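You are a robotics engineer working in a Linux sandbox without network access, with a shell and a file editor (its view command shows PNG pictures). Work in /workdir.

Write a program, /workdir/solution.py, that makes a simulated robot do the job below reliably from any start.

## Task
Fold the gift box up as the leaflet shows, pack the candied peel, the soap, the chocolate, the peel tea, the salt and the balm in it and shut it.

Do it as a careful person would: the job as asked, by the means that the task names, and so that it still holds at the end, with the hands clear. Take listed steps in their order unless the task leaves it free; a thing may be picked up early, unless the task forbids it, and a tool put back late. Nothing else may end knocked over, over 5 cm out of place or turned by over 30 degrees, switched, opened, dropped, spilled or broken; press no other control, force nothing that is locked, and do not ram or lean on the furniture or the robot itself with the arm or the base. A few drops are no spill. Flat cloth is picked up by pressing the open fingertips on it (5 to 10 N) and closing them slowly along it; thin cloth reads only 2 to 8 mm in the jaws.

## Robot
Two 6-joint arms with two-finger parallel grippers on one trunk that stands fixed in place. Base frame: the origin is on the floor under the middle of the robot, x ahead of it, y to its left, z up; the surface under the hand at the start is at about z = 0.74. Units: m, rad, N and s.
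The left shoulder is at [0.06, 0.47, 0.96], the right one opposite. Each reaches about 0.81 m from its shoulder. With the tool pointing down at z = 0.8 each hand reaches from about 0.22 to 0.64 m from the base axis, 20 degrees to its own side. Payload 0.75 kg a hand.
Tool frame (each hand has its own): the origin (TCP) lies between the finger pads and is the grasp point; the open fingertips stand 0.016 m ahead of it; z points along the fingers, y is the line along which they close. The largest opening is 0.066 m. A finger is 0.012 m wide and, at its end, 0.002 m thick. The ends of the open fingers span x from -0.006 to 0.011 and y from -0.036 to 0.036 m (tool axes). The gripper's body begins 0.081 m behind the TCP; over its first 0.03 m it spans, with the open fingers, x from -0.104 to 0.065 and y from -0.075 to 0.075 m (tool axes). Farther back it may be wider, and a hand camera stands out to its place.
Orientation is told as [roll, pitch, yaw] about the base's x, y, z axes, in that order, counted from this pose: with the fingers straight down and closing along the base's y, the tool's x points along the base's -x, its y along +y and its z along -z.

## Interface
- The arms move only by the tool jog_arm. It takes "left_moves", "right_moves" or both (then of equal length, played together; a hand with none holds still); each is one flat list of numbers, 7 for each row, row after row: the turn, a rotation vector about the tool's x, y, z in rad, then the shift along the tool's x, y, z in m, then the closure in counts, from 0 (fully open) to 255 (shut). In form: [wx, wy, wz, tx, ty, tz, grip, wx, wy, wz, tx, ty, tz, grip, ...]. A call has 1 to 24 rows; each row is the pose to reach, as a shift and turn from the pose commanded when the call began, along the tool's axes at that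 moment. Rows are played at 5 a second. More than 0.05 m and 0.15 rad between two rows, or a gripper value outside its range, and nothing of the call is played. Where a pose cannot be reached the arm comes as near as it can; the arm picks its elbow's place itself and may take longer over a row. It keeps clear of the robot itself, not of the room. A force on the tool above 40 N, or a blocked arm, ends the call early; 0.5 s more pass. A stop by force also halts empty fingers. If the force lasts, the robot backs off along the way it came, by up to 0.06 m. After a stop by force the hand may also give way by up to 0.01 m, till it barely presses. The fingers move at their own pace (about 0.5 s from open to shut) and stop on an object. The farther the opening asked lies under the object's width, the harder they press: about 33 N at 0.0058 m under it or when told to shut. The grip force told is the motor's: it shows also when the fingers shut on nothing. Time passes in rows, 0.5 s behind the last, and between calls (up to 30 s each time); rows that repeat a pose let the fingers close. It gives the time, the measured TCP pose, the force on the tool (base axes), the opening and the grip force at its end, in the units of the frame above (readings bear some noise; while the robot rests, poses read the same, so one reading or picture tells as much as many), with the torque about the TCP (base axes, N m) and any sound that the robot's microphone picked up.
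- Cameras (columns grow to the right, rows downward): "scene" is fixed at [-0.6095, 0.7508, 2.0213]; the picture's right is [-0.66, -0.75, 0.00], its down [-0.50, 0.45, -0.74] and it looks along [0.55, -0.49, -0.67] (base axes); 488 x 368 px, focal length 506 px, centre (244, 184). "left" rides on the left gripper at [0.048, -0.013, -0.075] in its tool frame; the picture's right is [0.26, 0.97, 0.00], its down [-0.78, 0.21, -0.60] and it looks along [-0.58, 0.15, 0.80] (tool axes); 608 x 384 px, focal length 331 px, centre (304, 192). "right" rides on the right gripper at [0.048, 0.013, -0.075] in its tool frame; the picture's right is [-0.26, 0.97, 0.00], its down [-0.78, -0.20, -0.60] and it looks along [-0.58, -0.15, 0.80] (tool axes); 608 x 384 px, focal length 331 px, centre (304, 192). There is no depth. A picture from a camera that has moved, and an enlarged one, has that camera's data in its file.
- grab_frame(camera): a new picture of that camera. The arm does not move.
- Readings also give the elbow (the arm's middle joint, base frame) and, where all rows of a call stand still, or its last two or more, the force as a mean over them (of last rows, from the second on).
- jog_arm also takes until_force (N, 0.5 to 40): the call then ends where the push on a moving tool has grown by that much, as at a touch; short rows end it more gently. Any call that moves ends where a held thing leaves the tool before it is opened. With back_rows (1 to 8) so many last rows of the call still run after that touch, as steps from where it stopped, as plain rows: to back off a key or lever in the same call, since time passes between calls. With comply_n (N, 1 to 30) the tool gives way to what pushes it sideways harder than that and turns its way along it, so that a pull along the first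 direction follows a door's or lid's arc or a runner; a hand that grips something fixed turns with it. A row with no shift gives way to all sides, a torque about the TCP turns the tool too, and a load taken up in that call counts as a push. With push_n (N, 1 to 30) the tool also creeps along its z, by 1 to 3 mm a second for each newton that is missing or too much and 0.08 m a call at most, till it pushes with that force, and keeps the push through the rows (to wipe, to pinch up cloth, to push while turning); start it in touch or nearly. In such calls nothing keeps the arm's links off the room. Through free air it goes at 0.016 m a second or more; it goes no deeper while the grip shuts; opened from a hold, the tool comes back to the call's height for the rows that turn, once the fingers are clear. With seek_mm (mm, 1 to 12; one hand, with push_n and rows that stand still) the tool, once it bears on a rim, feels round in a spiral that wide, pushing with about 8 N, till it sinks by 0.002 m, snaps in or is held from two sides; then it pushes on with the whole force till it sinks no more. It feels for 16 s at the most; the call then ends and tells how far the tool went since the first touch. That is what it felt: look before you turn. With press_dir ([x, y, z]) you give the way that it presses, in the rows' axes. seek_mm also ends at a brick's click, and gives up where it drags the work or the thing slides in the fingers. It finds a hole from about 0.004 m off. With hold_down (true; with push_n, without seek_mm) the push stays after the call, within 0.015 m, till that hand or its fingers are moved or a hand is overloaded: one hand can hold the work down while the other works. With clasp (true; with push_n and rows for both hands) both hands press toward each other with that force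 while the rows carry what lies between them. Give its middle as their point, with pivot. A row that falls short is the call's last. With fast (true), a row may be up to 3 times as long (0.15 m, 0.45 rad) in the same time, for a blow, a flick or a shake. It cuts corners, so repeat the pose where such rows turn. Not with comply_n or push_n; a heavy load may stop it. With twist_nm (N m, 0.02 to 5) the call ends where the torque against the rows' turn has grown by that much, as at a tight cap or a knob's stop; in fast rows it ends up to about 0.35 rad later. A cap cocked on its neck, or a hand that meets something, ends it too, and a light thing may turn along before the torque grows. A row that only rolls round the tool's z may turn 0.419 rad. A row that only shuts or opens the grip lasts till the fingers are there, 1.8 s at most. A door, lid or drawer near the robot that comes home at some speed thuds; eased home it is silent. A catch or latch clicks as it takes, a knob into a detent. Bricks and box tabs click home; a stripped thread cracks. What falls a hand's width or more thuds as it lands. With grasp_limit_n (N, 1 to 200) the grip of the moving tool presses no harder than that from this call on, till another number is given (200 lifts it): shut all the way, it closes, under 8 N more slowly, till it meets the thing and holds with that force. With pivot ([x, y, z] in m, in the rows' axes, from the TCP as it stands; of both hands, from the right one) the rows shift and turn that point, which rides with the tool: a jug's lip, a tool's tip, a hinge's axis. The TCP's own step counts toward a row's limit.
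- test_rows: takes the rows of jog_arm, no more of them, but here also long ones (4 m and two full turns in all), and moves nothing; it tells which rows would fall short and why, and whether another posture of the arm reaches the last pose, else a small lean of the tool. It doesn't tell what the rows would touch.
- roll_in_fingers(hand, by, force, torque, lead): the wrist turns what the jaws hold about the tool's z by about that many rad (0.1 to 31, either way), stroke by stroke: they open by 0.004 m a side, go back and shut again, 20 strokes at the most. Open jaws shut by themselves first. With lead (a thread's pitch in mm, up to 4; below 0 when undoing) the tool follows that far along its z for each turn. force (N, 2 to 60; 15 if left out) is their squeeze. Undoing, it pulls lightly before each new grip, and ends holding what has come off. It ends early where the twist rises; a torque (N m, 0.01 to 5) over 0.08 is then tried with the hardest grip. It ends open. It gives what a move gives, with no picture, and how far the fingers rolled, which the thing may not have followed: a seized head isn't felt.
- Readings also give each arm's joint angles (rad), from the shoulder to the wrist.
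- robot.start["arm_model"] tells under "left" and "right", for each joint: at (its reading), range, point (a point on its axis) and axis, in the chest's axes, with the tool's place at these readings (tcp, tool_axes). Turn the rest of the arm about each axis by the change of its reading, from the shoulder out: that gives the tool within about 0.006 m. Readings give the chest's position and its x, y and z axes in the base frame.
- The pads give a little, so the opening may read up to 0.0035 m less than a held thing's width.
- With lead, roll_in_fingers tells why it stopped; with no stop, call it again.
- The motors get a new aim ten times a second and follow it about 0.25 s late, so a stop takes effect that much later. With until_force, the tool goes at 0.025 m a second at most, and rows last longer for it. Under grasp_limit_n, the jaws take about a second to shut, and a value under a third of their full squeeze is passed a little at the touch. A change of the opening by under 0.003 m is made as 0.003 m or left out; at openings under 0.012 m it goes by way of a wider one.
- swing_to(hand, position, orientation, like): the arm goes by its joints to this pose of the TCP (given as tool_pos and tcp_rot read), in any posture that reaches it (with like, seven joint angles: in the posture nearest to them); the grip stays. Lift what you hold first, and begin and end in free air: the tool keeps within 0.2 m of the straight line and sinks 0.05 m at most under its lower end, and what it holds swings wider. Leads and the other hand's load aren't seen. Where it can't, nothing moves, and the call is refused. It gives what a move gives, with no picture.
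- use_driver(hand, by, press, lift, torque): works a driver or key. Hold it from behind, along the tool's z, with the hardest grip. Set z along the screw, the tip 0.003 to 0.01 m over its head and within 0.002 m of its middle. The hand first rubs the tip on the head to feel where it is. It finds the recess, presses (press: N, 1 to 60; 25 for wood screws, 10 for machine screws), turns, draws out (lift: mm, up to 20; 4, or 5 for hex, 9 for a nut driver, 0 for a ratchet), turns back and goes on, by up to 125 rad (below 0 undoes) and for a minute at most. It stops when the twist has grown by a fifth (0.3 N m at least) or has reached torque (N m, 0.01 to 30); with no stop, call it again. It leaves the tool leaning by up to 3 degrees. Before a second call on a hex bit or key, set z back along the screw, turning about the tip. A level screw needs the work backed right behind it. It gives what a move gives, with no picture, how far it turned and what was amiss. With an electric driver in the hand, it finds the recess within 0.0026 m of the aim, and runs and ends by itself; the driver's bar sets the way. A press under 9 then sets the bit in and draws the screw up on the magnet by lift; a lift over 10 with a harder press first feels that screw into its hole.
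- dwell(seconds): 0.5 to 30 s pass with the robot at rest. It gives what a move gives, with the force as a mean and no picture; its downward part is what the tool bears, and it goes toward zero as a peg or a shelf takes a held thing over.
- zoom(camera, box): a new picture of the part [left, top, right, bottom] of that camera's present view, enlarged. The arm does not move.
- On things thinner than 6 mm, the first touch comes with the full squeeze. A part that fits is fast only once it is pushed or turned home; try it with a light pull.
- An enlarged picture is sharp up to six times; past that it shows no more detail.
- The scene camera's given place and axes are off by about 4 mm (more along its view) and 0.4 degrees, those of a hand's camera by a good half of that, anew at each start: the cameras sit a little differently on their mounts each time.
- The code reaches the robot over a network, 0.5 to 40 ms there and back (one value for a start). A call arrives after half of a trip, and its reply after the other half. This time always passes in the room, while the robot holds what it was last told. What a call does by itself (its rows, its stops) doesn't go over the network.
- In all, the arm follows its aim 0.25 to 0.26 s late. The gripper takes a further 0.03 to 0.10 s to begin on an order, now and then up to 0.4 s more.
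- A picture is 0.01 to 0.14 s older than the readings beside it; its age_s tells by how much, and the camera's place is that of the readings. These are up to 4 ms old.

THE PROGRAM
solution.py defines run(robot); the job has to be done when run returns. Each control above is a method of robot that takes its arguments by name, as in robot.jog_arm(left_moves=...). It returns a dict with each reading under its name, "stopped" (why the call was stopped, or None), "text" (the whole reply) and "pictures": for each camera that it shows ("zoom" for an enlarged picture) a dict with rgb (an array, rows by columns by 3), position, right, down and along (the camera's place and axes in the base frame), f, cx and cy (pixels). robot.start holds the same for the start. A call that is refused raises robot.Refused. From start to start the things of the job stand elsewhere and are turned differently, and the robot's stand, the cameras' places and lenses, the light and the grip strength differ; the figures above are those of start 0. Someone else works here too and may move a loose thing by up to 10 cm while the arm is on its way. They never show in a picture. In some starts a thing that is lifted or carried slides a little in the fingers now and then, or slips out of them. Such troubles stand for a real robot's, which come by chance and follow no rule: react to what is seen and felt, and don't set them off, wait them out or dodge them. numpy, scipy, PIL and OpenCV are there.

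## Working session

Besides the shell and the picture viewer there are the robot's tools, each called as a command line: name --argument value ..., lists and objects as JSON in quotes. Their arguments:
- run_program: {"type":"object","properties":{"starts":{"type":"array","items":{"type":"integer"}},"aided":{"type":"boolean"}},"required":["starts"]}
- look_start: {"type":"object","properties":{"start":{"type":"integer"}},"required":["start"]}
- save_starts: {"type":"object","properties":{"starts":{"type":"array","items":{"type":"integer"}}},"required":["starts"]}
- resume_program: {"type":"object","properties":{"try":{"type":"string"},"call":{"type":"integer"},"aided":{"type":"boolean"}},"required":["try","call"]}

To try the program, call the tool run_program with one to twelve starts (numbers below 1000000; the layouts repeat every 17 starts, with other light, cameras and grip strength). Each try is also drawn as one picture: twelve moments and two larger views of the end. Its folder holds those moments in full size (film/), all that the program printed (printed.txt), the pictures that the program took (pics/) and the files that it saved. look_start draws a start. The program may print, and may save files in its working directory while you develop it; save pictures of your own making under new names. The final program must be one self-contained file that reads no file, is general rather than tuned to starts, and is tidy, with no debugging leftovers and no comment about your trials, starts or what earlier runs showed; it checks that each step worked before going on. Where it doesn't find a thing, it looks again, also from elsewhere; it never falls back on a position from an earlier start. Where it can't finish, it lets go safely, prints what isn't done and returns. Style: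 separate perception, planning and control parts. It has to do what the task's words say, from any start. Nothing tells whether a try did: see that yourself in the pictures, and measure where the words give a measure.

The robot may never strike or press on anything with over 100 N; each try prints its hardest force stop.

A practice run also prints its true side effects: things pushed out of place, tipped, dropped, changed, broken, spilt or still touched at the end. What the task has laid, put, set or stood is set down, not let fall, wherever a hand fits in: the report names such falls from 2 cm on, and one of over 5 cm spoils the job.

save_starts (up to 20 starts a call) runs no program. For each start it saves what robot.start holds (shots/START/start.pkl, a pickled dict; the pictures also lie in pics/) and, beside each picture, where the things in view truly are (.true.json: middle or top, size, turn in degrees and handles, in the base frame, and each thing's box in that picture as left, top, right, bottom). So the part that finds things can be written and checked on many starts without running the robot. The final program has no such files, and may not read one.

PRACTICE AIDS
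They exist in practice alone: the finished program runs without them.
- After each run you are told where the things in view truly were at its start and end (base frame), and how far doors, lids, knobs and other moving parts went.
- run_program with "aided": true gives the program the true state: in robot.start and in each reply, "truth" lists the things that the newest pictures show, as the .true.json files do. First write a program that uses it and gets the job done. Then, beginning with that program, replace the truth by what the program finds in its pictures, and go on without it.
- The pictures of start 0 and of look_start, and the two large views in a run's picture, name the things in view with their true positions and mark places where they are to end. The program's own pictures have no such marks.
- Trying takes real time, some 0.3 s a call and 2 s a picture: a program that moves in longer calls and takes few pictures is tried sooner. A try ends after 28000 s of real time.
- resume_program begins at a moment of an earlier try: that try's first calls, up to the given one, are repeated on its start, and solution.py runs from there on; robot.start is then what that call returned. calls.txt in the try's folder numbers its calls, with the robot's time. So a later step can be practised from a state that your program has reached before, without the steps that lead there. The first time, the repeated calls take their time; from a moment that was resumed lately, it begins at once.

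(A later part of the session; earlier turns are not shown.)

```bash
cd /workdir && sed -n 300,560p src/e_job.py
```

```text
            self.note("back wall")
            if self.box.fold("back wall") > 30:
                return

    # ---- packing ----

    def look_into_box(self):
        """The gifts that lie in the box."""
        view = self.survey("right", 0, 0, distance=0.33)
        gifts = find_gifts(view, self.box.point(0, 0, CARD / 2), 0.11)
        return {name: gift for name, gift in gifts.items()
                if np.all(abs(self.box.local(gift.foot)[:2]) < (HALF_X - 0.015, HALF_Y - 0.015))}

    def look_for_gifts(self, names, distance):
        """Looks over the table from that distance, until those gifts have been seen or all of it has."""
        gifts, unseen = {}, GIFT_SPOTS
        while unseen and len(gifts) < len(names):
            slope = int(np.interp(apart(unseen[0], SHOULDER["right"]), (0.22, 0.38), (82, 66)))
            view = self.view_of("right", unseen[0], distance, slope=slope)
            gifts |= {name: gift for name, gift in find_gifts(view, unseen[0], 0.25).items() if name in names}
            unseen = [spot for spot in unseen[1:] if apart(spot, unseen[0]) > 0.2 or not view.shows(spot, 0.05)]
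        return gifts

    def grasp_pose(self, foot, way, lean):
        """The right hand round a gift, leaning toward `way` and closing across it."""
        return hand_pose(foot + GRASP_HEIGHT * UP, leaning(way, lean), np.cross(UP, way))

    def can_grasp(self, foot, way, lean, others):
        """Whether the arm reaches that grasp, with the hand clear of the leaflet and the other gifts."""
        T = self.grasp_pose(foot, way, lean)
        tips = [apply(T, pad_end(side, OPEN + 0.008)) for side in (1, -1)]
        return (all(self.arms["right"].at_ease(shifted(T, height * UP)) for height in (0, 0.08))
                and past_leaflet(apply(T, np.vstack(hand_hulls(OPEN)))) < max(past_leaflet(foot[None]) + 0.03, 0)
                and all(other.gap_to(tip) > 0.008 for other in others for tip in tips))

    def plain_grasp(self, gift, others):
        """The way and lean of a grasp with which the gift can go into the box, if there is room for one."""
        out = outward("right", gift.foot)
        ways = [turn(rad(a) * UP) @ out for a in range(-120, 121, 30)] if gift.round else [gift.along, -gift.along]
        grasps = [(way, lean) for lean in (12, 18) for way in sorted(ways, key=lambda way: -way @ out)]
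        return next((grasp for grasp in grasps if self.can_grasp(gift.foot, *grasp, others)), None)

    def pick(self, gift, way, lean):
        """Checks from close above where the gift lies, grips it and tells the hand's pose against its foot."""
        arm = self.arms["right"]
        T = self.grasp_pose(gift.foot, way, lean)
        hover = shifted(T, -0.07 * T[:3, 2])
        self.go_over("right", hover, OPEN)
        self.move("right", [hover])
        seen = find_gifts(self.body.look("right"), gift.foot, 0.04).get(gift.name)
        self.note_gift(gift, seen)
        if not seen or apart(seen.foot, gift.foot) > 0.02:
            raise Missed(f"the {gift.name} is no longer where it was")
        if not gift.round:
            way = max((s * a for a in (seen.along, np.cross(UP, seen.along)) for s in (1, -1)), key=lambda a: a @ way)
        T = self.grasp_pose(seen.foot, way, lean)
        self.body.limit_grip("right", GRASP_FORCE)
        self.move("right", [shifted(T, 0.022 * UP)], 0.1)
        self.make_good("right", shifted(T, 0.022 * UP))
        self.move("right", [shifted(arm.goal, -0.022 * UP)], 0.05)
        self.make_good("right", T)
        self.move("right", [Step(width=0)] * 9)
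        self.note("  picked")
        if not gift.kind.width - 0.005 < arm.width < gift.kind.length + 0.003:
            raise Missed(f"the {gift.name} is not in the fingers")
        return apply(arm.tool, TIP)[2] - TABLE

    def set_down(self, foot, way, lean, height, over):
        """Carries the held gift at the height `over`, sets it down and lets it go."""
        arm = self.arms["right"]
        T = shifted(self.grasp_pose(foot, way, lean), (height - GRASP_HEIGHT) * UP)
        self.go_over("right", T, None, over)
        self.move("right", [shifted(T, 0.022 * UP)], 0.08)
        if not self.holds_gift():
            raise Missed("the gift slipped out of the fingers")
        self.make_good("right", shifted(T, 0.022 * UP))
        self.move("right", [shifted(arm.goal, -0.0225 * UP)], 0.04)
        self.make_good("right", shifted(T, -0.0005 * UP), ways=(0, 0, 1))
        self.note("  down")
        self.move("right", [Step(width=min(arm.width + 0.007, OPEN))] * 5)
        self.move("right", [shifted(arm.goal, 0.02 * UP)], 0.05)

    def holds_gift(self):
        return self.arms["right"].grip == 0 and self.arms["right"].width > 0.03

    def transfer(self, gift, way, lean, foot, new_way, over):
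        """Takes a gift to another place; where the way there is barred, it goes back to its old one."""
        height = self.pick(gift, way, lean)
        try:
            self.set_down(foot, new_way, lean, height, over)
        finally:
            if self.holds_gift():
                self.set_down(gift.foot, way, lean, height, over)

    def fetch(self, gift, others):
        """Brings a gift that lies far out or hemmed in to a free spot near by, where a plain grasp takes it."""
        out = outward("right", gift.foot)
        ways = [turn(rad(a) * UP) @ gift.along for a in range(0, 360, 30 if gift.round else 90)]
        grasps = [(way, lean) for lean in (12, 18, 24, 28, 34, 40, 0) for way in sorted(ways, key=lambda way: -way @ out)]
        spots = [vec(x, y, TABLE) for x in np.arange(0.34, 0.53, 0.03) for y in np.arange(-0.42, -0.2, 0.03)]
        spots = [spot for spot in sorted(spots, key=lambda spot: apart(spot, gift.foot))
                 if apart(spot, gift.foot) > 0.05 and all(apart(spot, other.foot) > 0.08 for other in others)]
        for way, lean in (grasp for grasp in grasps if self.can_grasp(gift.foot, *grasp, others)):
            for spot, R in product(spots, [turn(rad(a) * UP) for a in (0, 40, -40, 80, -80)]):
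                there = Gift(gift.name, spot, R @ gift.along)
                if self.can_grasp(spot, R @ way, lean, others) and self.plain_grasp(there, others):
                    self.transfer(gift, way, lean, spot, R @ way, 0.06)
                    return there
        raise Failed(f"the {gift.name} is out of reach")

    def pack(self):
        self.park("left")
        loose = {}
        for k in tries(24, "not all gifts could be packed"):
            packed = self.look_into_box()
            self.note(f"packed {[(n[:4], np.round(self.box.local(g.foot)[:2] * 1000).tolist()) for n, g in packed.items()]}")
            names = [name for name in GIFTS if name not in packed]
            if not names:
                return
            if names[0] not in loose:
                loose = self.look_for_gifts(names, (0.38, 0.33, 0.43)[k % 3])
            if names[0] not in loose:
                continue
            others, loose = loose, {}
            gift = others.pop(names[0])
            with self.attempt():
                if not self.plain_grasp(gift, others.values()):
                    gift = self.fetch(gift, others.values())
                way, lean = self.plain_grasp(gift, others.values())
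                slots = [self.box.point(x, y, CARD / 2) for x, y in SLOTS[gift.round]]
                slot = max(slots, key=lambda slot: min([0.04] + [apart(slot, g.foot) for g in packed.values()]))
                self.transfer(gift, way, lean, slot, self.box.way(1, 0), 0.095)
                loose = others

    # ---- shutting ----

    def tilt_lid_over(self, end=62):
        """The left fingers stand the back wall up and push the lid over, till its flap hangs above the front wall."""
        wall, lid = self.box.fold("back wall"), self.box.fold("lid")
        near = shifted(self.behind_lid(wall, lid, 0.052), self.box.way(0, 0.01))
        far = shifted(near, self.box.way(0, 0.08))
        self.go_over("left", shifted(far, self.box.way(0, 0.02)), 0, 0.17)
        self.move("left", [far, near], 0.1)
        course = np.r_[np.linspace((wall, lid, 0.052), (89, max(lid, 28), 0.052), 5),
                       np.linspace((89, max(lid, 28), 0.052), (89, end, 0.08), 5)[1:]]
        self.move("left", [self.behind_lid(*state) for state in course], 0.05)
        self.note("  tilted")
        self.box = self.back(89, end)

    def leave_ridge(self):
        here = self.arms["right"].tool
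        self.move("right", [Step(here, push=0)] + [shifted(here, self.box.way(0, y, z)) for y, z in
                                                   ((-0.004, 0.005), (-0.06, 0.01), (-0.07, 0.12))], 0.08)

    def tucker(self, lid, flap, off=0.0, force=0):
        """The open right hand astride the flap's crease: one fingertip on the lid, the other on the flap."""
        box = self.back(90, lid, flap)
        upper = Crease(box, "lid").point(lid, 0.127)
        span = upper - Crease(box, "lid flap").point(flap, 0.03, CARD / 2 + off)
        gap = min(np.linalg.norm(span), OPEN)
        return Step(hand_pose(upper, np.cross(span, box.way(1, 0)), span, pad_end(1, gap)), gap, box.way(0, force))

    def on_lid(self, lid):
        """The open right hand with just one fingertip on the lid."""
        point, inward = Crease(self.back(90, lid), "lid").point(lid, 0.127), self.box.way(0, 1)
        return Step(hand_pose(point, leaning(inward, 20), inward, pad_end(1, 0.06)), 0.06, 0)

    def take_over_lid(self):
        """The right hand comes down astride the flap's crease and holds the lid in the left one's stead."""
        lid, flap = self.box.fold("back wall", "lid") - 90, self.box.fold("lid flap")
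        steps = [self.tucker(a, flap, 0.006) for a in np.linspace(max(lid - 2, 54), max(lid + 2, 64), 4)]
        over = shifted(steps[0].tool, 0.015 * UP)
        self.go_over("right", over, steps[0].width, 0.17)
        self.move("right", [over])
        self.make_good("right", over, within=0.002)
        self.move("right", steps, 0.05)
        self.note("  on lid")

    def feel_back_wall(self):
        """Learns from the left fingers, which lie against the back wall, how far the box has slid."""
        y = self.box.local(apply(self.arms["left"].tool, TIP))[1]
        self.box = self.box.moved(self.box.way(0, y - BACKSTOP_Y))

    def back_the_box(self):
        """The left fingers leave the lid and stand against the back wall, to take what the flap pushes back."""
        left, T = self.arms["left"], self.from_behind(self.box.point(0, BACKSTOP_Y, 0.047), 70)
        near = shifted(T, self.box.way(0, 0.03))
        self.move("left", [shifted(left.tool, self.box.way(0, 0.02, 0.01)),
                           shifted(near, self.box.way(0, 0.005, 0.04)), near], 0.08)
        self.make_good("left", near, within=0.002)
        self.note("  behind")
        self.move("left", [shifted(left.goal, self.box.way(0, -0.03))], 0.03)
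        self.make_good("left", T, ways=(0, 1, 0), within=0.002)
        self.feel_back_wall()
        self.note("  backstop")

    def tuck_flap(self, peak=106):
        """Bends the flap under and lowers the lid till the flap's edge is behind the front wall."""
        right = self.arms["right"]
        for lid, flap, force in ((65, 80, 1), (66, peak, 2)):
            self.move("right", [self.tucker(lid, flap, force=force)], 0.03)
            self.feel_back_wall()
            step = self.tucker(lid, flap)
            self.make_good("right", step.tool, pad_end(-1, step.width), (0, 1, 1), 0.0015)
            self.note(f"  tuck {lid} {flap}")
        lead = right.goal[:3, 3] - step.tool[:3, 3]
        steps = self.tucker(71, peak), self.tucker(76, peak - 4)
        self.move("right", [Step(shifted(step.tool, lead), step.width) for step in steps], 0.03)
        self.note("  in")
        self.move("right", [self.on_lid(76)], 0.03)

    def press_lid_home(self):
        left, right, shut = self.arms["left"], self.arms["right"], self.on_lid(91)
        self.move("right", [self.on_lid(84), shut], 0.03)
        self.make_good("right", shut.tool, pad_end(1, shut.width), (0, 0, 1))
        self.body.wait(8.0)
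        self.note("  down")
        self.move("left", [shifted(left.tool, self.box.way(0, 0.03, 0.03))], 0.05)
        self.note("  left off")
        self.move("right", [shifted(right.goal, 0.005 * UP), shifted(right.goal, 0.04 * UP)], 0.02)
        self.note("  right off")
        self.box = self.back(88, 93, 87)

    def shut(self):
        for _ in tries(3, "the lid would not stay shut"):
            with self.attempt():
                self.hold_by_ridge()
                self.tilt_lid_over()
                self.leave_ridge()
                self.survey("right", 0, -0.02, ["lid"], 0.36, slope=50)
                self.note("half shut")
                self.take_over_lid()
                self.back_the_box()
                self.tuck_flap()
                self.press_lid_home()
            self.park("left")
            self.body.wait(5.0)
            self.survey("right", 0, 0, ["back wall", "lid"], 0.32, way=self.box.way(1, 0), slope=58)
            self.note("shut")
            if self.box.fold("back wall", "lid") > 175:
                break
        self.park("right")


STEPS = {"finding the flat box": Job.get_bearings, "folding the sides up": Job.fold_sides,
         "squaring the sides": Job.square_sides, "folding the ears in": Job.fold_ears,
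         "folding and locking the front wall": Job.fold_front, "creasing the lid's wings and flap": Job.crease_lid,
         "raising the back wall": Job.raise_back_wall, "packing the gifts": Job.pack, "shutting the lid": Job.shut}


def run(robot):
    job, left = Job(Body(robot)), list(STEPS)
    try:
        while left:
            STEPS[left[0]](job)
            del left[0]
        print("The box is folded, packed and shut.")
    except (Failed, robot.Refused) as why:
        print(f"Stopped because {why}. Not done: {', '.join(left)}.")
        with suppress(Failed, robot.Refused):
            job.stand_off()
```

```bash
cd /workdir && cat src/a_geometry.py
```

```text
"""Folds the gift box, packs the six gifts in it and shuts it."""

import re
from collections import namedtuple
from contextlib import contextmanager, suppress
from itertools import product

import cv2
import numpy as np
from scipy.optimize import least_squares
from scipy.spatial.transform import Rotation

# ======================================================================
# Geometry
# ======================================================================

UP = np.array([0.0, 0.0, 1.0])
DOWN_POSE = np.diag([-1.0, 1.0, -1.0])
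HANDS = ("left", "right")
OTHER = {"left": "right", "right": "left"}
TABLE = 0.74
rad = np.radians


class Failed(Exception):
    """A step that could not be done."""


class Missed(Failed):
    """An attempt that went wrong and may be made again."""


def vec(*values):
    return np.array(values, float)


def unit(v):
    v = np.asarray(v, float)
    return v / np.linalg.norm(v)


def apart(a, b):
    """The level distance between two points."""
    return np.hypot(a[0] - b[0], a[1] - b[1])


def wrap(angle):
    return (angle + np.pi) % (2 * np.pi) - np.pi


def turn(rotvec):
    return cv2.Rodrigues(np.asarray(rotvec, float))[0]


def turn_of(R):
    return Rotation.from_matrix(R).as_rotvec()


def pose(R=np.eye(3), p=(0, 0, 0)):
    T = np.eye(4)
    T[:3, :3] = R
    T[:3, 3] = p
    return T


def inverse(T):
    return pose(T[:3, :3].T, -T[:3, :3].T @ T[:3, 3])


def apply(T, points):
    return np.asarray(points, float) @ T[:3, :3].T + T[:3, 3]


def twist(x):
    """Pose from a rotation vector and a shift."""
    return pose(turn(x[:3]), x[3:6])


def twist_of(T):
    return np.r_[turn_of(T[:3, :3]), T[:3, 3]]


def blend(A, B, t):
    R = A[:3, :3] @ turn(t * turn_of(A[:3, :3].T @ B[:3, :3]))
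    return pose(R, (1 - t) * A[:3, 3] + t * B[:3, 3])


def on_table(x, y, yaw, height=0.0):
    return pose(turn([0, 0, yaw]), [x, y, TABLE + height])


# ======================================================================
# The robot's shape
# ======================================================================

SHOULDER = {"left": vec(0.06, 0.47, 0.96), "right": vec(0.06, -0.47, 0.96)}
MIRROR = {"left": -1.0, "right": 1.0}
UPPER_ARM, FOREARM, WRIST, CRANK = 0.3059, 0.2999, 0.1997, 0.196
Q_LOW = vec(-3.05, -1.81, 0.04, -3.05, -1.83, -3.05)
Q_HIGH = vec(3.05, 1.22, 3.10, 3.05, 2.19, 3.05)
OPEN = 0.066
TIP = vec(0.004, 0.0, 0.016)
FLARE = 0.096
FINGER = np.array([
    (0.0089, 0.0, 0.016), (-0.0007, 0.0, 0.016), (0.0089, 0.002, 0.016), (-0.0007, 0.002, 0.016),
    (0.0195, 0.005, -0.035), (0.0195, 0.023, -0.035), (0.031, 0.006, -0.050), (0.031, 0.029, -0.050),
    (-0.027, 0.007, -0.058), (-0.027, 0.030, -0.058), (0.033, 0.007, -0.060), (0.033, 0.030, -0.060),
    (0.022, 0.009, -0.081), (0.022, 0.028, -0.081), (-0.022, 0.009, -0.081), (-0.022, 0.028, -0.081)])


def finger_hulls(width):
    """Corner points of the two fingers in the tool frame."""
    return [(FINGER + [0, width / 2, 0]) * [1, side, 1] for side in (1, -1)]


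def finger_points(T, width, side=0):
    """Corner points of one finger (side +1 or -1) or of both, with the tool at T."""
    return apply(T, np.vstack([hull for s, hull in zip((1, -1), finger_hulls(width)) if s != -side]))


def pad_end(side, width):
    """The middle of a pad's end in the tool frame; side 0 for the middle between both."""
    return TIP + [0, side * width / 2, 0]


def block(low, high):
    return np.array([[x, y, z] for x in (low[0], high[0]) for y in (low[1], high[1]) for z in (low[2], high[2])])


def hand_hulls(width):
    """Convex parts that cover a hand, in the tool frame."""
    return finger_hulls(width) + [block((-0.035, -0.075, -0.13), (0.035, 0.075, -0.081)),
                                  block((-0.104, -0.025, -0.14), (-0.03, 0.025, -0.081)),
                                  block((0.03, -0.035, -0.11), (0.068, 0.035, -0.065)),
                                  block((-0.04, -0.045, -0.23), (0.04, 0.045, -0.11))]


def hand_pose(point, along, closing, local=TIP):
    """The tool pose that points `along`, closes as nearly as can be along `closing`, and has `local` at `point`."""
    z = unit(along)
    y = unit(closing - np.dot(closing, z) * z)
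    R = np.column_stack([np.cross(y, z), y, z])
    return pose(R, point - R @ local)


def leaning(way, degrees):
    """The direction that leans from straight down toward `way`."""
    return unit(way) * np.sin(rad(degrees)) - UP * np.cos(rad(degrees))


def shifted(T, shift):
    return pose(T[:3, :3], T[:3, 3] + shift)


def finger_pose(point, along, closing, side=0, width=0.0):
    """The pose with the end of one pad (side +1 or -1; 0 for both) over a point and down at its height."""
    T = hand_pose(point, along, closing, pad_end(side, width))
    return shifted(T, UP * (point[2] - finger_points(T, width, side)[:, 2].min()))


def chain(hand, q):
    """Elbow, wrist and tool pose at the joint angles q."""
    s = MIRROR[hand]
    waist = turn([0, 0, s * q[0]])
    elbow = SHOULDER[hand] + waist @ vec(np.sin(q[1] + CRANK), 0, np.cos(q[1] + CRANK)) * UPPER_ARM
    forearm = waist @ turn([0, q[1] + q[2], 0])
    wrist = elbow + forearm[:, 2] * FOREARM
    R = forearm @ turn([0, 0, s * q[3]]) @ turn([0, q[4], 0]) @ turn([0, 0, s * q[5]])
    return elbow, wrist, pose(R, wrist + WRIST * R[:, 2])


def forward(hand, q):
    return chain(hand, q)[2]


def joint_loads(hand, q, point, force):
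    """The torques with which the joints exert that force at that point."""
    s = MIRROR[hand]
    elbow, wrist, tool = chain(hand, q)
    across = turn([0, 0, s * q[0]])[:, 1]
    forearm = unit(wrist - elbow)
    axes = [s * UP, across, across, s * forearm, turn(s * q[3] * forearm) @ across, s * tool[:3, 2]]
    hubs = [SHOULDER[hand], SHOULDER[hand], elbow, wrist, wrist, wrist]
    return np.array([axis @ np.cross(point - hub, force) for axis, hub in zip(axes, hubs)])


def joints_for(hand, T):
    """Joint angles that give the tool pose T, or None where the arm is too short."""
    w = T[:3, 3] - WRIST * T[:3, 2] - SHOULDER[hand]
    azimuth, out = np.arctan2(w[1], w[0]), np.hypot(w[0], w[1])
    cos_bend = (w @ w - UPPER_ARM ** 2 - FOREARM ** 2) / (2 * UPPER_ARM * FOREARM)
    if abs(cos_bend) >= 1:
        return None
    bend = np.arccos(cos_bend)
    upper = np.arctan2(out, w[2]) - np.arctan2(FOREARM * np.sin(bend), UPPER_ARM + FOREARM * cos_bend)
    M = (turn([0, 0, azimuth]) @ turn([0, upper + bend, 0])).T @ T[:3, :3]
    s = MIRROR[hand]
    return vec(s * azimuth, upper - CRANK, bend + CRANK, s * np.arctan2(M[1, 2], M[0, 2]),
               np.arccos(np.clip(M[2, 2], -1, 1)), s * np.arctan2(M[2, 1], -M[2, 0]))


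class ArmErrors:
    """How an arm truly stands, against its readings: joint zeros, foot and camera mount."""

    SPREAD = np.r_[0.03, 0.012, 0.012, 0.06, 0.035, 0.06, [0.006] * 2, [0.005] * 3, [0.004] * 3, [0.003] * 3]

    def __init__(self, hand, values=None):
        self.hand = hand
        self.values = np.zeros(len(self.SPREAD)) if values is None else values
        v = self.values
        self.zeros = v[:6]
        tilt = turn([v[6], v[7], 0])
        self.foot = pose(tilt, SHOULDER[hand] - tilt @ SHOULDER[hand] + v[8:11])
        self.mount_turn = turn(v[11:14])
        self.mount_shift = v[14:17]

    def tool(self, q, read):
        return self.foot @ forward(self.hand, q + self.zeros) @ inverse(forward(self.hand, q)) @ read

    def mount(self, told):
        return pose(self.mount_turn @ told[:3, :3], told[:3, 3] + self.mount_shift)

    def joints(self, T):
        q = joints_for(self.hand, inverse(self.foot) @ T)
        return None if q is None else q - self.zeros


# ======================================================================
# The box's shape: X across, Y from the front wall to the lid, origin in the floor's middle
# ======================================================================

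CARD = 0.0028
HALF_X, HALF_Y, WALL = 0.0965, 0.0815, 0.055
FOLDING_PLACE = vec(0.388, 0.205, 0.0)


def _mirrored(outline):
    return [(-x, y) for x, y in outline[::-1]]


def _flipped(outline):
    return [(x, -y) for x, y in outline[::-1]]


def _both(half):
    return half + _mirrored(half)


_SIDE = [(0.0965, -0.0786), (0.1512, -0.0786), (0.1512, 0.0786), (0.0965, 0.0786)]
_EAR = [(0.0994, 0.0786), (0.1494, 0.0786), (0.1494, 0.118), (0.1394, 0.1378), (0.0994, 0.1378)]
_WING = [(0.0918, 0.1428), (0.101, 0.1444), (0.1102, 0.1504), (0.1206, 0.1612), (0.1302, 0.1756),
         (0.1388, 0.1944), (0.1388, 0.264), (0.0918, 0.2822)]
_INNER = [(0.0358, -0.1956), (0.0375, -0.1988), (0.068, -0.1988), (0.0698, -0.1956), (0.0907, -0.1956),
          (0.0936, -0.1432)]

# name: (parent, a point of the crease, its axis, outline)
PANELS = {
    "floor": (None, (0, 0), (1, 0), _both([(0.0965, -0.0815), (0.0965, 0.0815)])),
    "right side": ("floor", (0.0965, 0), (0, -1), _SIDE),
    "left side": ("floor", (-0.0965, 0), (0, 1), _mirrored(_SIDE)),
    "right back ear": ("right side", (0.1244, 0.0786), (1, 0), _EAR),
    "left back ear": ("left side", (-0.1244, 0.0786), (1, 0), _mirrored(_EAR)),
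    "right front ear": ("right side", (0.1244, -0.0786), (-1, 0), _flipped(_EAR)),
    "left front ear": ("left side", (-0.1244, -0.0786), (-1, 0), _flipped(_mirrored(_EAR))),
    "front wall": ("floor", (0, -0.0815), (-1, 0), _both([(0.0978, -0.1376), (0.0978, -0.0815)])),
    "wall top": ("front wall", (0, -0.1368), (-1, 0), _both([(0.094, -0.1432), (0.094, -0.1376)])),
    "inner wall": ("wall top", (0, -0.1432), (-1, 0), _both(_INNER)),
    "back wall": ("floor", (0, 0.0815), (1, 0), _both([(0.0963, 0.0815), (0.0963, 0.1368)])),
    "lid": ("back wall", (0, 0.1368), (1, 0), _both([(0.0922, 0.1368), (0.0922, 0.289)])),
    "right lid wing": ("lid", (0.0918, 0.2128), (0, -1), _WING),
    "left lid wing": ("lid", (-0.0918, 0.2128), (0, 1), _mirrored(_WING)),
    "lid flap": ("lid", (0, 0.289), (1, 0), _both([(0.087, 0.289), (0.0752, 0.3352)])),
}
NAMES = list(PANELS)
OUTLINES = {name: np.array([(x, y, 0.0) for x, y in PANELS[name][3]]) for name in NAMES}


class Box:
    """Where the box lies and how far each crease is folded."""

    def __init__(self, place, angles=None):
        self.place = np.array(place, float)
        self.angles = dict.fromkeys(NAMES[1:], 0.0)
        self.angles.update(angles or {})

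    @property
    def frame(self):
        return on_table(*self.place, CARD / 2)

    def fold(self, *names):
        """The sum of those creases' folds, in degrees."""
        return np.degrees(sum(self.angles[name] for name in names))

    def folded(self, angles):
        return Box(self.place, {**self.angles, **angles})

    def moved(self, shift):
        return Box(self.place + [*shift[:2], 0], self.angles)

    def local(self, point):
        return apply(inverse(self.frame), point)

    def corners(self):
        return np.vstack([apply(frame, OUTLINES[name]) for name, frame in self.frames().items()])

    def frames(self):
        """For each panel, the pose that takes its points on the flat blank to the room."""
        frames = {"floor": self.frame}
        for name in NAMES[1:]:
            parent, point, axis, _ = PANELS[name]
            R, h = turn(vec(*axis, 0) * self.angles[name]), vec(*point, 0)
            frames[name] = frames[parent] @ pose(R, h - R @ h)
        return frames

    def point(self, x, y, z=0.0):
        return apply(self.frame, [x, y, z])

    def way(self, x, y, z=0.0):
        return self.frame[:3, :3] @ vec(x, y, z)


class Crease:
    """A crease of the box in the room: `out` runs over its unfolded panel, which folds toward `up`."""

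    def __init__(self, box, name, at=0.0):
        parent, point, axis, _ = PANELS[name]
        frame = box.frames()[parent]
        self.hinge = apply(frame, vec(*point, 0) + at * abs(vec(*axis, 0)))
        self.axis, self.up = frame[:3, :3] @ vec(*axis, 0), frame[:3, 2]
        self.out = np.cross(self.up, self.axis)
        self.fold = np.degrees(box.angles[name])

    def way(self, degrees):
        return self.out * np.cos(rad(degrees)) + self.up * np.sin(rad(degrees))

    def point(self, degrees, radius, outside=CARD / 2):
        """A point on the outer face of the panel, folded by that angle."""
        return self.hinge + radius * self.way(degrees) + outside * self.way(degrees - 90)

    def angle_of(self, point):
        """The fold at which the panel's outer face touches that point."""
        x, y = (point - self.hinge) @ self.out, (point - self.hinge) @ self.up
        return np.degrees(np.arctan2(y, x) + CARD / 2 / np.hypot(x, y)) % 360


def rest_after(degrees):
    """The fold that a crease keeps once it was held at that angle."""
    return 0.62 * (degrees - 8.5)


class Grip:
    """A hold on a panel by its faces: at a point of the flat blank, with the fingers pointing `along` it."""

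    def __init__(self, name, point, along, side):
        self.name, self.local = name, hand_pose(vec(*point), vec(*along, 0), side * UP)

    def on(self, box):
        return box.frames()[self.name] @ self.local


# ======================================================================
# The gifts: each has a white label band across its coloured top
# ======================================================================

Kind = namedtuple("Kind", "hue shade length width")
GIFTS = {"candied peel": Kind(28, 0.95, 0.052, 0.042), "soap": Kind(54, 0.95, 0.052, 0.040),
         "chocolate": Kind(12, 0.45, 0.052, 0.042), "peel tea": Kind(145, 0.65, 0.046, 0.046),
         "salt": Kind(215, 0.8, 0.046, 0.046), "balm": Kind(0, 0.9, 0.044, 0.044)}
GIFT_HEIGHT = 0.0177


class Gift(namedtuple("Gift", "name foot along")):
    """A gift with the middle of its underside and the level direction of its label."""

    @property
    def kind(self):
        return GIFTS[self.name]

    @property
    def round(self):
        return self.kind.length == self.kind.width

    def gap_to(self, point):
        """The level distance from the gift's rim to a point."""
        if self.round:
            return apart(point, self.foot) - self.kind.width / 2
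        offset = [(point - self.foot) @ way for way in (self.along, np.cross(UP, self.along))]
        return np.max(np.abs(offset) - vec(self.kind.length, self.kind.width) / 2)
```

```bash
cd /workdir && cat src/b_perception.py
```

```text
# ======================================================================
# Perception
# ======================================================================

CARD_TINT = 0.38


def camera_pose(picture):
    u, _, v = np.linalg.svd(np.column_stack([picture["right"], picture["down"], picture["along"]]))
    return pose(u @ v, picture["position"])


def sample(image, uv):
    grid = uv.reshape(-1, 1, 2) if uv.ndim == 2 else uv
    grid = grid.astype(np.float32)
    return cv2.remap(image, grid[..., 0], grid[..., 1], cv2.INTER_LINEAR).reshape(uv.shape[:-1] + image.shape[2:])


def in_front(points, near=0.01):
    """The part of a polygon (camera frame) that lies before the camera."""
    kept = []
    for a, b in zip(points, np.roll(points, -1, 0)):
        if a[2] >= near:
            kept.append(a)
        if (a[2] >= near) != (b[2] >= near):
            kept.append(a + (b - a) * (near - a[2]) / (b[2] - a[2]))
    return np.array(kept)


class View:
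    """A picture from a hand's camera, with the arm's state at that time."""

    def __init__(self, picture, hand, told_mount, width, errors, cast=0.0):
        self.rgb, self.f = picture["rgb"], picture["f"]
        self.centre = vec(picture["cx"] - 0.5, picture["cy"] - 0.5)
        self.shape = self.rgb.shape[:2]
        self.hand, self.told_mount, self.width = hand, told_mount, width
        self.read = camera_pose(picture) @ inverse(told_mount)
        self.q = joints_for(hand, self.read)
        self.camera = self.camera_by(errors)
        self.balance(cast)
        self.hidden = np.zeros(self.shape, np.float32)
        for hull in finger_hulls(width):
            self.hide(apply(inverse(errors.mount(told_mount)), hull), 8 if errors.values.any() else 20)

    def balance(self, cast):
        """Works out by how much red outweighs blue, as a difference and as a ratio, without the camera's cast."""
        soft = cv2.GaussianBlur(self.rgb.astype(np.float32), (0, 0), 0.7)
        red, blue = soft[..., 0], soft[..., 2] * np.float32(np.exp(cast))
        self.cast, self.warmth, self.tint = cast, red - blue, np.log((red + 12) / (blue + 12))

    @property
    def evidence(self):
        """+1 where card is seen, -1 where something else is, 0 where the robot hides it."""
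        return (np.where(self.tint > 0.6 * CARD_TINT, 1, -1) * (1 - self.hidden)).astype(np.float32)

    def camera_by(self, errors):
        return errors.tool(self.q, self.read) @ errors.mount(self.told_mount)

    def pixels(self, Q):
        """Pixels of points given in the camera's frame."""
        return self.centre + self.f * Q[..., :2] / np.maximum(Q[..., 2:], 1e-3)

    def project(self, P):
        return self.pixels(apply(inverse(self.camera), P))

    def shows(self, point, radius):
        """Whether a level disc round that point is in full view."""
        disc = point + radius * np.array([(np.cos(a), np.sin(a), 0) for a in np.arange(12) * np.pi / 6] + [(0, 0, 0)])
        return bool(np.all(sample(1 - self.hidden, self.project(disc)) > 0.99))

    def hide(self, Q, margin, near=0.006):
        """Marks what the convex body with the corners Q (camera frame) covers."""
        front, back = Q[Q[:, 2] >= near], Q[Q[:, 2] < near]
        if len(front) == 0:
            return
        if len(back):
            t = (near - front[:, None, 2]) / (back[None, :, 2] - front[:, None, 2])
            front = np.vstack([front, (front[:, None] + t[..., None] * (back[None] - front[:, None])).reshape(-1, 3)])
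        hull = cv2.convexHull(np.clip(self.pixels(front), -2e4, 2e4).astype(np.int32))
        cv2.fillConvexPoly(self.hidden, hull, 1.0)
        cv2.polylines(self.hidden, [hull], True, 1.0, 2 * margin)

    def card_edges(self, uv, outward, reach, hidden=None):
        """How far along `outward` the card ends, near each pixel uv, and where such an end was found."""
        k = 3
        steps = np.arange(-reach - k, reach + k + 1.0)
        line = uv[:, None] + steps[None, :, None] * outward[:, None]
        warmth, tint = sample(self.warmth, line), sample(self.tint, line)
        lost = sample(1 - (self.hidden if hidden is None else hidden), line) < 0.99

        def at(offset):
            return slice(k + offset, len(steps) - k + offset)

        drop = warmth[:, at(-1)] - warmth[:, at(1)] + 0.5 * (warmth[:, at(-2)] - warmth[:, at(2)])
        fits = ((tint[:, at(-3)] > 0.55 * CARD_TINT) & (tint[:, at(-3)] - tint[:, at(3)] > 0.15)
                & ~lost[:, at(-3)] & ~lost[:, at(3)])
        score = np.where(fits, drop, 0) * np.exp(-0.5 * (steps[at(0)] / (0.9 * reach)) ** 2)
        i, j = np.arange(len(uv)), np.clip(score.argmax(1), 1, score.shape[1] - 2)
        a, b, c = drop[i, j - 1], drop[i, j], drop[i, j + 1]
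        offset = steps[at(0)][j] + np.clip(0.5 * (a - c) / np.minimum(a - 2 * b + c, -1e-3), -1, 1)
        visible = ~lost[:, len(steps) // 2]
        return offset, (score[i, j] > 8) & visible, visible


def colour_cast(views):
    """A camera's colour cast, from views of the table with the card on it."""
    spots = np.array([(x, y, TABLE) for x in np.arange(0.28, 0.58, 0.005) for y in np.arange(-0.3, 0.5, 0.005)])
    tints = []
    for view in views:
        uv = view.project(spots)
        tints += list(sample(view.tint, uv)[sample(1 - view.hidden, uv) > 0.99] + view.cast)
    tints = np.array(tints)
    return np.median(tints[tints >= np.percentile(tints, (10, 90)).mean()]) - CARD_TINT


def _rim_points(step=0.004):
    rows = []
    for index, name in enumerate(NAMES):
        for a, b in zip(OUTLINES[name], np.roll(OUTLINES[name], -1, 0)):
            n = int(np.linalg.norm(b - a) / step)
            rows += [[index, *(a + (k + 0.5) / n * (b - a)), *unit(b - a)] for k in range(n)]
    rows = np.array(rows)
    return rows[:, 0].astype(int), rows[:, 1:4], rows[:, 4:]


def _carried_by(name):
    return [] if name is None else [name] + _carried_by(PANELS[name][0])


RIM_PANEL, RIM_POINT, RIM_WAY = _rim_points()
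MOVES = np.array([[crease in _carried_by(name) for crease in NAMES] for name in NAMES])


def box_mask(view, box, camera=None):
    to_camera = inverse(view.camera if camera is None else camera)
    mask = np.zeros(view.shape, np.uint8)
    for name, frame in box.frames().items():
        Q = in_front(apply(to_camera @ frame, OUTLINES[name]))
        if len(Q) > 2:
            cv2.fillPoly(mask, [np.round(np.clip(view.pixels(Q), -3e4, 3e4) * 16).astype(np.int32)], 1, 8, 4)
    return mask.astype(np.float32)


def silhouette(view, box, camera):
    """Points on the box's outline as seen: their panels, places (camera frame) and outward ways (picture)."""
    frames = box.frames()
    T = np.array([inverse(camera) @ frames[name] for name in NAMES])[RIM_PANEL]
    Q = np.einsum("nij,nj->ni", T[:, :3, :3], RIM_POINT) + T[:, :3, 3]
    uv = view.pixels(Q)
    along = view.pixels(Q + 1e-3 * np.einsum("nij,nj->ni", T[:, :3, :3], RIM_WAY)) - uv
    outward = along[:, ::-1] * [1, -1] / (np.linalg.norm(along, axis=1, keepdims=True) + 1e-9)
    mask = box_mask(view, box, camera)
    step = sample(mask, uv - 3 * outward) - sample(mask, uv + 3 * outward)
    outward *= np.sign(step)[:, None]
    keep = ((abs(step) > 0.8) & (Q[:, 2] > 0.03) & (sample(mask, uv + 6 * outward) < 0.2)
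            & np.all((uv > 5) & (uv < vec(*view.shape[::-1]) - 6), axis=1))
    face = T[:, :3, 2]
    Q = Q + face * np.sign(((view.pixels(Q + 1e-3 * face) - uv) * outward).sum(1))[:, None] * CARD / 2
    return RIM_PANEL[keep], Q[keep], outward[keep]


def pixel_rates(view, Q, outward):
    """Pixels moved outward for each metre that the points Q move (camera frame)."""
    return np.column_stack([outward, -(outward * Q[:, :2]).sum(1) / Q[:, 2]]) * view.f / Q[:, 2:]


def robust_step(J, offsets, prior, pull, reach):
    """Least squares that lets go of strays; gives the step, its information and the residuals."""
    x = np.zeros(J.shape[1])
    for scale in (1.0, 0.5, 0.25, 0.25, 0.25, 0.25):
        weight = 1 / (1 + ((offsets - J @ x) / (scale * reach)) ** 2) / (reach / 3) ** 2
        information = (J * weight[:, None]).T @ J
        x = np.linalg.solve(information + prior, (J * weight[:, None]).T @ offsets + prior @ pull)
    return x, information, offsets - J @ x


def fit_camera(view, box, camera, reaches=(40, 40, 30, 20, 14, 10, 6, 4, 3, 3)):
    """The camera's pose by the box's outline, its information, and the share of the outline that agrees."""
    prior = np.diag([1 / 0.02 ** 2] * 3 + [1 / 0.004 ** 2] * 3)
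    for reach in reaches:
        _, Q, outward = silhouette(view, box, camera)
        if len(Q) < 20:
            return None
        offsets, found, visible = view.card_edges(view.pixels(Q), outward, reach)
        if found.sum() < 20:
            return None
        rates = pixel_rates(view, Q[found], outward[found])
        J = -np.hstack([np.cross(Q[found], rates), rates])
        x, information, rest = robust_step(J, offsets[found], prior, np.zeros(6), reach)
        camera = camera @ twist(x)
    return camera, information, (abs(rest) < 1).sum() / max(visible.sum(), 60)


def fit_box(views, box, doubt, slack=0.01, reaches=(30, 20, 14, 10, 6, 4, 3, 3)):
    """The box as the views show it, and the share of each panel's outline that agrees.

    `doubt` tells for some creases by how many degrees they may be off; `slack` does so for the place, in m.
    """
    spread = np.r_[slack, slack, slack * 6, [rad(doubt.get(name, 0.5)) for name in NAMES[1:]],
                   np.tile([0.002] * 3 + [0.0006] * 3, len(views))]
    first = np.r_[box.place, list(box.angles.values()), np.zeros(6 * len(views))]
    x, n = first.copy(), 2 + len(NAMES)
    for reach in reaches:
        creases = [Crease(box, name) for name in NAMES[1:]]
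        blocks, offsets, panels, shown = [], [], [], []
        for k, view in enumerate(views):
            camera = view.camera @ twist(x[n + 6 * k:n + 6 * k + 6])
            panel, Q, outward = silhouette(view, box, camera)
            if len(Q) == 0:
                continue
            offset, found, visible = view.card_edges(view.pixels(Q), outward, reach)
            shown.append(panel[visible])
            panel, Q = panel[found], Q[found]
            rates = pixel_rates(view, Q, outward[found])
            P, ways = apply(camera, Q), rates @ camera[:3, :3].T
            J = np.zeros((len(Q), len(x)))
            J[:, :2] = ways[:, :2]
            J[:, 2] = (np.cross(UP, P - box.point(0, 0)) * ways).sum(1)
            for c, crease in enumerate(creases):
                J[:, 3 + c] = (np.cross(crease.axis, P - crease.hinge) * ways).sum(1) * MOVES[panel, c + 1]
            J[:, n + 6 * k:n + 6 * k + 6] = -np.hstack([np.cross(Q, rates), rates])
            blocks.append(J), offsets.append(offset[found]), panels.append(panel)
        if sum(map(len, blocks)) < 20:
            return box, Agreement(np.zeros(0, int), np.zeros(0, int))
        step, _, rest = robust_step(np.vstack(blocks), np.concatenate(offsets), np.diag(4 / spread ** 2), first - x,
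                                    reach)
        x += step
        box = Box(x[:3], dict(zip(NAMES[1:], x[3:n])))
    return box, Agreement(np.concatenate(shown), np.concatenate(panels)[abs(rest) < 1.5])


class Agreement:
    """For each panel, how many points of its outline should be seen, and how many were."""

    def __init__(self, shown, found):
        self.shown, self.found = (np.bincount(panels, minlength=len(NAMES)) for panels in (shown, found))

    def share(self, *names):
        picks = [NAMES.index(name) for name in names or NAMES]
        return self.found[picks].sum() / max(self.shown[picks].sum(), 10 if names else 40)


def search_box(view, box, count=5):
    """Likely places of the box, anywhere near: its shadow from the camera is matched with the card seen."""
    cell, low, half, found = 0.005, vec(-0.2, -0.6), 76, []
    grid = low + cell * np.stack(np.mgrid[:250, :260], -1)
    Q = apply(inverse(view.camera), np.concatenate([grid, np.full(grid.shape[:2] + (1,), TABLE)], -1))
    evidence = sample(view.evidence, view.pixels(Q)) * (Q[..., 2] > 0.02)
    eye = view.camera[:3, 3]
    for yaw in np.arange(-np.pi, np.pi, rad(5)):
        shape = np.zeros((2 * half + 1,) * 2, np.float32)
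        for name, frame in Box([*box.place[:2], yaw], box.angles).frames().items():
            P = apply(frame, OUTLINES[name])
            P = eye + (P - eye) * (eye[2] - TABLE) / np.maximum(eye[2] - P[:, 2:], 0.03)
            corners = (P[:, :2] - box.place[:2])[:, ::-1] / cell + half
            cv2.fillPoly(shape, [np.round(corners * 16).astype(np.int32)], 1.0, 8, 4)
        score = cv2.matchTemplate(evidence, shape, cv2.TM_CCORR)
        at = np.unravel_index(score.argmax(), score.shape)
        found.append((score.max(), Box([*(low + cell * (np.array(at) + half)), yaw], box.angles)))
    return [box for _, box in sorted(found, key=lambda item: -item[0])[:count]]


def search_fold(view, box, name, degrees):
    """The box with that crease at the one of these angles that covers the card seen best."""
    evidence = view.evidence
    return max((box.folded({name: rad(a)}) for a in degrees), key=lambda box: (box_mask(view, box) * evidence).sum())


def follow_box(view, box, names=(), firm=()):
    """The box as it is now, given how it was thought to be, the creases last worked on and those that cannot move."""
    doubt = {crease: 4 for crease, angle in box.angles.items() if abs(angle) > rad(8)} | dict.fromkeys(firm, 0.01)

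    def fitted(box, slack):
        if not names:
            return fit_box([view], box, doubt, slack)
        box = fit_box([view], box, doubt | dict.fromkeys(names, 15), slack, (30, 20, 12, 6))[0]
        guesses = [box]
        for name in names:
            guesses.append(search_fold(view, guesses[-1], name, range(-45 if "ear" in name else 0, 125, 3)))
        fits = [fit_box([view], guess, doubt | dict.fromkeys(names, 10), 0.004, (12, 8, 6, 4, 3, 3))
                for guess in (guesses[0], guesses[-1])]
        return max(fits, key=lambda fit: fit[1].found.sum() - 0.5 * fit[1].shown.sum())

    fits = [fitted(box, 0.01)]
    if fits[0][1].share() < 0.85:
        fits += [fitted(guess, 0.015) for guess in search_box(view, box)]
    return max(fits, key=lambda fit: fit[1].share())


def find_gifts(view, middle, half):
    """The gifts within `half` of a point, standing at its height, by their names."""
    cell, top = 0.001, middle[2] + GIFT_HEIGHT
    steps = np.arange(-half - 0.04, half + 0.04, cell)
    points = np.stack(np.broadcast_arrays(middle[0] + steps[None], middle[1] + steps[:, None], top), -1)
    uv = view.project(points)
    rgb, seen = sample(view.rgb.astype(np.float32), uv), sample(1 - view.hidden, uv) > 0.99
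    white = cv2.GaussianBlur(rgb.min(2) * seen, (0, 0), 0.7)
    white = cv2.morphologyEx(white, cv2.MORPH_CLOSE, cv2.getStructuringElement(cv2.MORPH_ELLIPSE, (7, 7)))
    brightest = cv2.dilate(white, np.ones((21, 21), np.uint8))
    bands = [(white > share * brightest).astype(np.uint8) for share in (0.6, 0.7, 0.8, 0.9)]
    found = []
    for outline in (o for band in bands for o in cv2.findContours(band, cv2.RETR_LIST, cv2.CHAIN_APPROX_NONE)[0]):
        m = cv2.moments(cv2.convexHull(outline))
        if not 550 < m["m00"] < 1300:
            continue
        centre = vec(m["m10"], m["m01"]) / m["m00"]
        along = np.linalg.eigh([[m["mu20"], m["mu11"]], [m["mu11"], m["mu02"]]])[1][:, 1]
        axes = np.array([along, [-along[1], along[0]]])
        length, width = np.ptp((outline[:, 0] - centre) @ axes.T, axis=0) + 1

        def colour(xs, ys):
            return sample(rgb, centre + np.array([(x, y) for x in xs for y in ys], float) @ axes)

        paper = np.percentile(colour(range(-18, 19, 3), range(-7, 8, 2)), 75, axis=0) + 1
        flanks = [np.median(colour((-13, -11, -9, -7, 7, 9, 11, 13), side * vec(13, 14.5, 16)), axis=0) / paper
                  for side in (1, -1)]
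        hues, tints, shades = cv2.cvtColor(np.float32([flanks]), cv2.COLOR_RGB2HSV)[0].T
        if tints.min() < 0.2 or not 14 < width < 26:
            continue
        for name, kind in GIFTS.items():
            misfit = np.r_[np.degrees(wrap(rad(hues - kind.hue))) / (15 if kind.hue < 90 else 30),
                           (shades - kind.shade) / 0.25, (length * cell - kind.length) / 0.003]
            foot = middle + [*(steps[0] + centre * cell), 0]
            found.append((misfit @ misfit, Gift(name, foot, vec(*along, 0))))
    gifts = {}
    for misfit, gift in sorted(found, key=lambda item: item[0]):
        if misfit < 9 and gift.name not in gifts and all(apart(gift.foot, g.foot) > 0.02 for g in gifts.values()):
            gifts[gift.name] = gift
    return gifts


def finger_edges():
    """Points and ways along the fingers' outline as their own camera sees it, and a point within."""
    y, rows = OPEN / 2, []
    lines = (((0.0008, y, 0.016), (0.0074, y, 0.016), 8),
             ((-0.0014, y + 0.0002, 0.014), (-0.0149, y + 0.0038, -0.024), 16),
             ((0.0095, y + 0.0041, 0.013), (0.0152, y + 0.015, -0.014), 16))
    for side in (vec(1, 1, 1), vec(1, -1, 1)):
        for a, b, n in lines:
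            a, b = side * a, side * b
            rows += [[a + t * (b - a), unit(b - a), side * (0.002, y + 0.004, -0.002)] for t in np.linspace(0, 1, n)]
    return np.moveaxis(np.array(rows), 1, 0)


def find_fingertips(views):
    """The camera's mount as told, the middle between the open fingertips as that camera sees it, and how surely."""
    to_camera = inverse(views[0].told_mount)
    points, ways, within = finger_edges()
    shift, nothing = np.zeros(3), np.zeros(views[0].shape, np.float32)
    for reach in (30, 30, 18, 10, 5, 3, 3):
        Q = apply(to_camera, points) + shift
        uv = views[0].pixels(Q)
        along = views[0].pixels(Q + 1e-3 * ways @ to_camera[:3, :3].T) - uv
        inward = along[:, ::-1] * [1, -1] / np.linalg.norm(along, axis=1, keepdims=True)
        inward *= np.sign(((views[0].pixels(apply(to_camera, within) + shift) - uv) * inward).sum(1))[:, None]
        seen = [view.card_edges(uv, inward, reach, nothing) for view in views]
        J = np.vstack([pixel_rates(views[0], Q, inward)[found] for _, found, _ in seen])
        offsets = np.concatenate([offsets[found] for offsets, found, _ in seen])
        x, information, _ = robust_step(J, offsets, np.eye(3) / 0.003 ** 2, -shift, reach)
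        shift += x
    return views[0].told_mount, apply(to_camera, TIP) + shift, information


def whitener(information, noise):
    """Weights for a measurement with that information and some further, independent noise."""
    n = len(information)
    covariance = np.linalg.inv(information + 1e-3 * np.eye(n)) + np.diag(np.square(noise))
    return np.linalg.cholesky(np.linalg.inv(covariance)).T


def calibrate(sightings, fingertips):
    """The errors of both arms and the blank's place that best explain all sightings, and each one's misfit.

    A sighting is (view, camera pose in the blank's frame, its information, the blank's rough place).
    """
    n = len(ArmErrors.SPREAD)
    weights = [whitener(information / 4, [0.0015] * 3 + [0.0004] * 3) for _, _, information, _ in sightings]
    tip_weights = {hand: whitener(information / 4, [0.0002] * 3) for hand, (*_, information) in fingertips.items()}

    def unpack(x):
        return {hand: ArmErrors(hand, x[k * n:(k + 1) * n]) for k, hand in enumerate(HANDS)}, x[2 * n:]

    def misfit(x):
        errors, place = unpack(x)
        rows = [x[:2 * n] / np.tile(ArmErrors.SPREAD, 2)]
        for hand, (mount, tip, _) in fingertips.items():
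            rows.append(tip_weights[hand] @ (apply(inverse(errors[hand].mount(mount)), TIP) - tip))
        for (view, camera, _, _), weight in zip(sightings, weights):
            seen = Box(place).frame @ camera
            rows.append(weight @ twist_of(inverse(seen) @ view.camera_by(errors[view.hand])))
        return np.concatenate(rows)

    x = np.r_[np.zeros(2 * n), np.median([place for *_, place in sightings], axis=0)]
    x = least_squares(misfit, x, x_scale=0.01, max_nfev=15).x
    x = least_squares(misfit, x, x_scale=0.01, loss="soft_l1", f_scale=2.0, max_nfev=15).x
    rest = np.sqrt((misfit(x)[-6 * len(sightings):].reshape(-1, 6) ** 2).mean(1))
    return (*unpack(x), rest)


def sight_blank(view, guesses):
    """The best sighting of the flat blank from those guesses at it and at the camera's pose, if one agrees."""
    fits = [(*fit, box) for box, camera in guesses if (fit := fit_camera(view, box, camera))]
    camera, information, share, box = max(fits, key=lambda fit: fit[2], default=(None, None, 0, None))
    return (view, inverse(box.frame) @ camera, information, box.place) if share > 0.8 else None


def likely_cameras(view, box, errors, count=3):
    """The camera's poses by such errors of the arm, near the given ones, as put the box best on the card seen."""
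    evidence, spread = view.evidence, ArmErrors.SPREAD
    draws = errors.values + spread * np.random.default_rng(0).normal(size=(120, len(spread)))
    cameras = [view.camera_by(ArmErrors(view.hand, values)) for values in draws]
    return sorted(cameras, key=lambda camera: -(box_mask(view, box, camera) * evidence).sum())[:count]


def calibrate_on_blank(views):
    """The arms' errors and the flat blank's place from views of it, or None where they don't agree."""
    fingertips = {hand: find_fingertips([view for view in views if view.hand == hand]) for hand in HANDS}
    sightings = [sight_blank(view, [(box, view.camera) for box in search_box(view, Box(FOLDING_PLACE), 4)])
                 for view in views]
    for k in range(4):
        sightings = [found for found in sightings if found]
        if not sightings:
            return None
        errors, place, rest = calibrate(sightings, fingertips)
        while rest.max() > 2.5 and len(sightings) > 1:
            del sightings[rest.argmax()]
            errors, place, rest = calibrate(sightings, fingertips)
        box, count = Box(place), min(sum(view.hand == hand for view, *_ in sightings) for hand in HANDS)
        if k > 0 and count >= 8 - k:
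            return errors, box
        sightings = [sight_blank(view, [(box, view.camera_by(errors[view.hand]))])
                     or sight_blank(view, [(box, camera) for camera in likely_cameras(view, box, errors[view.hand])])
                     for view in views]
    return None
```

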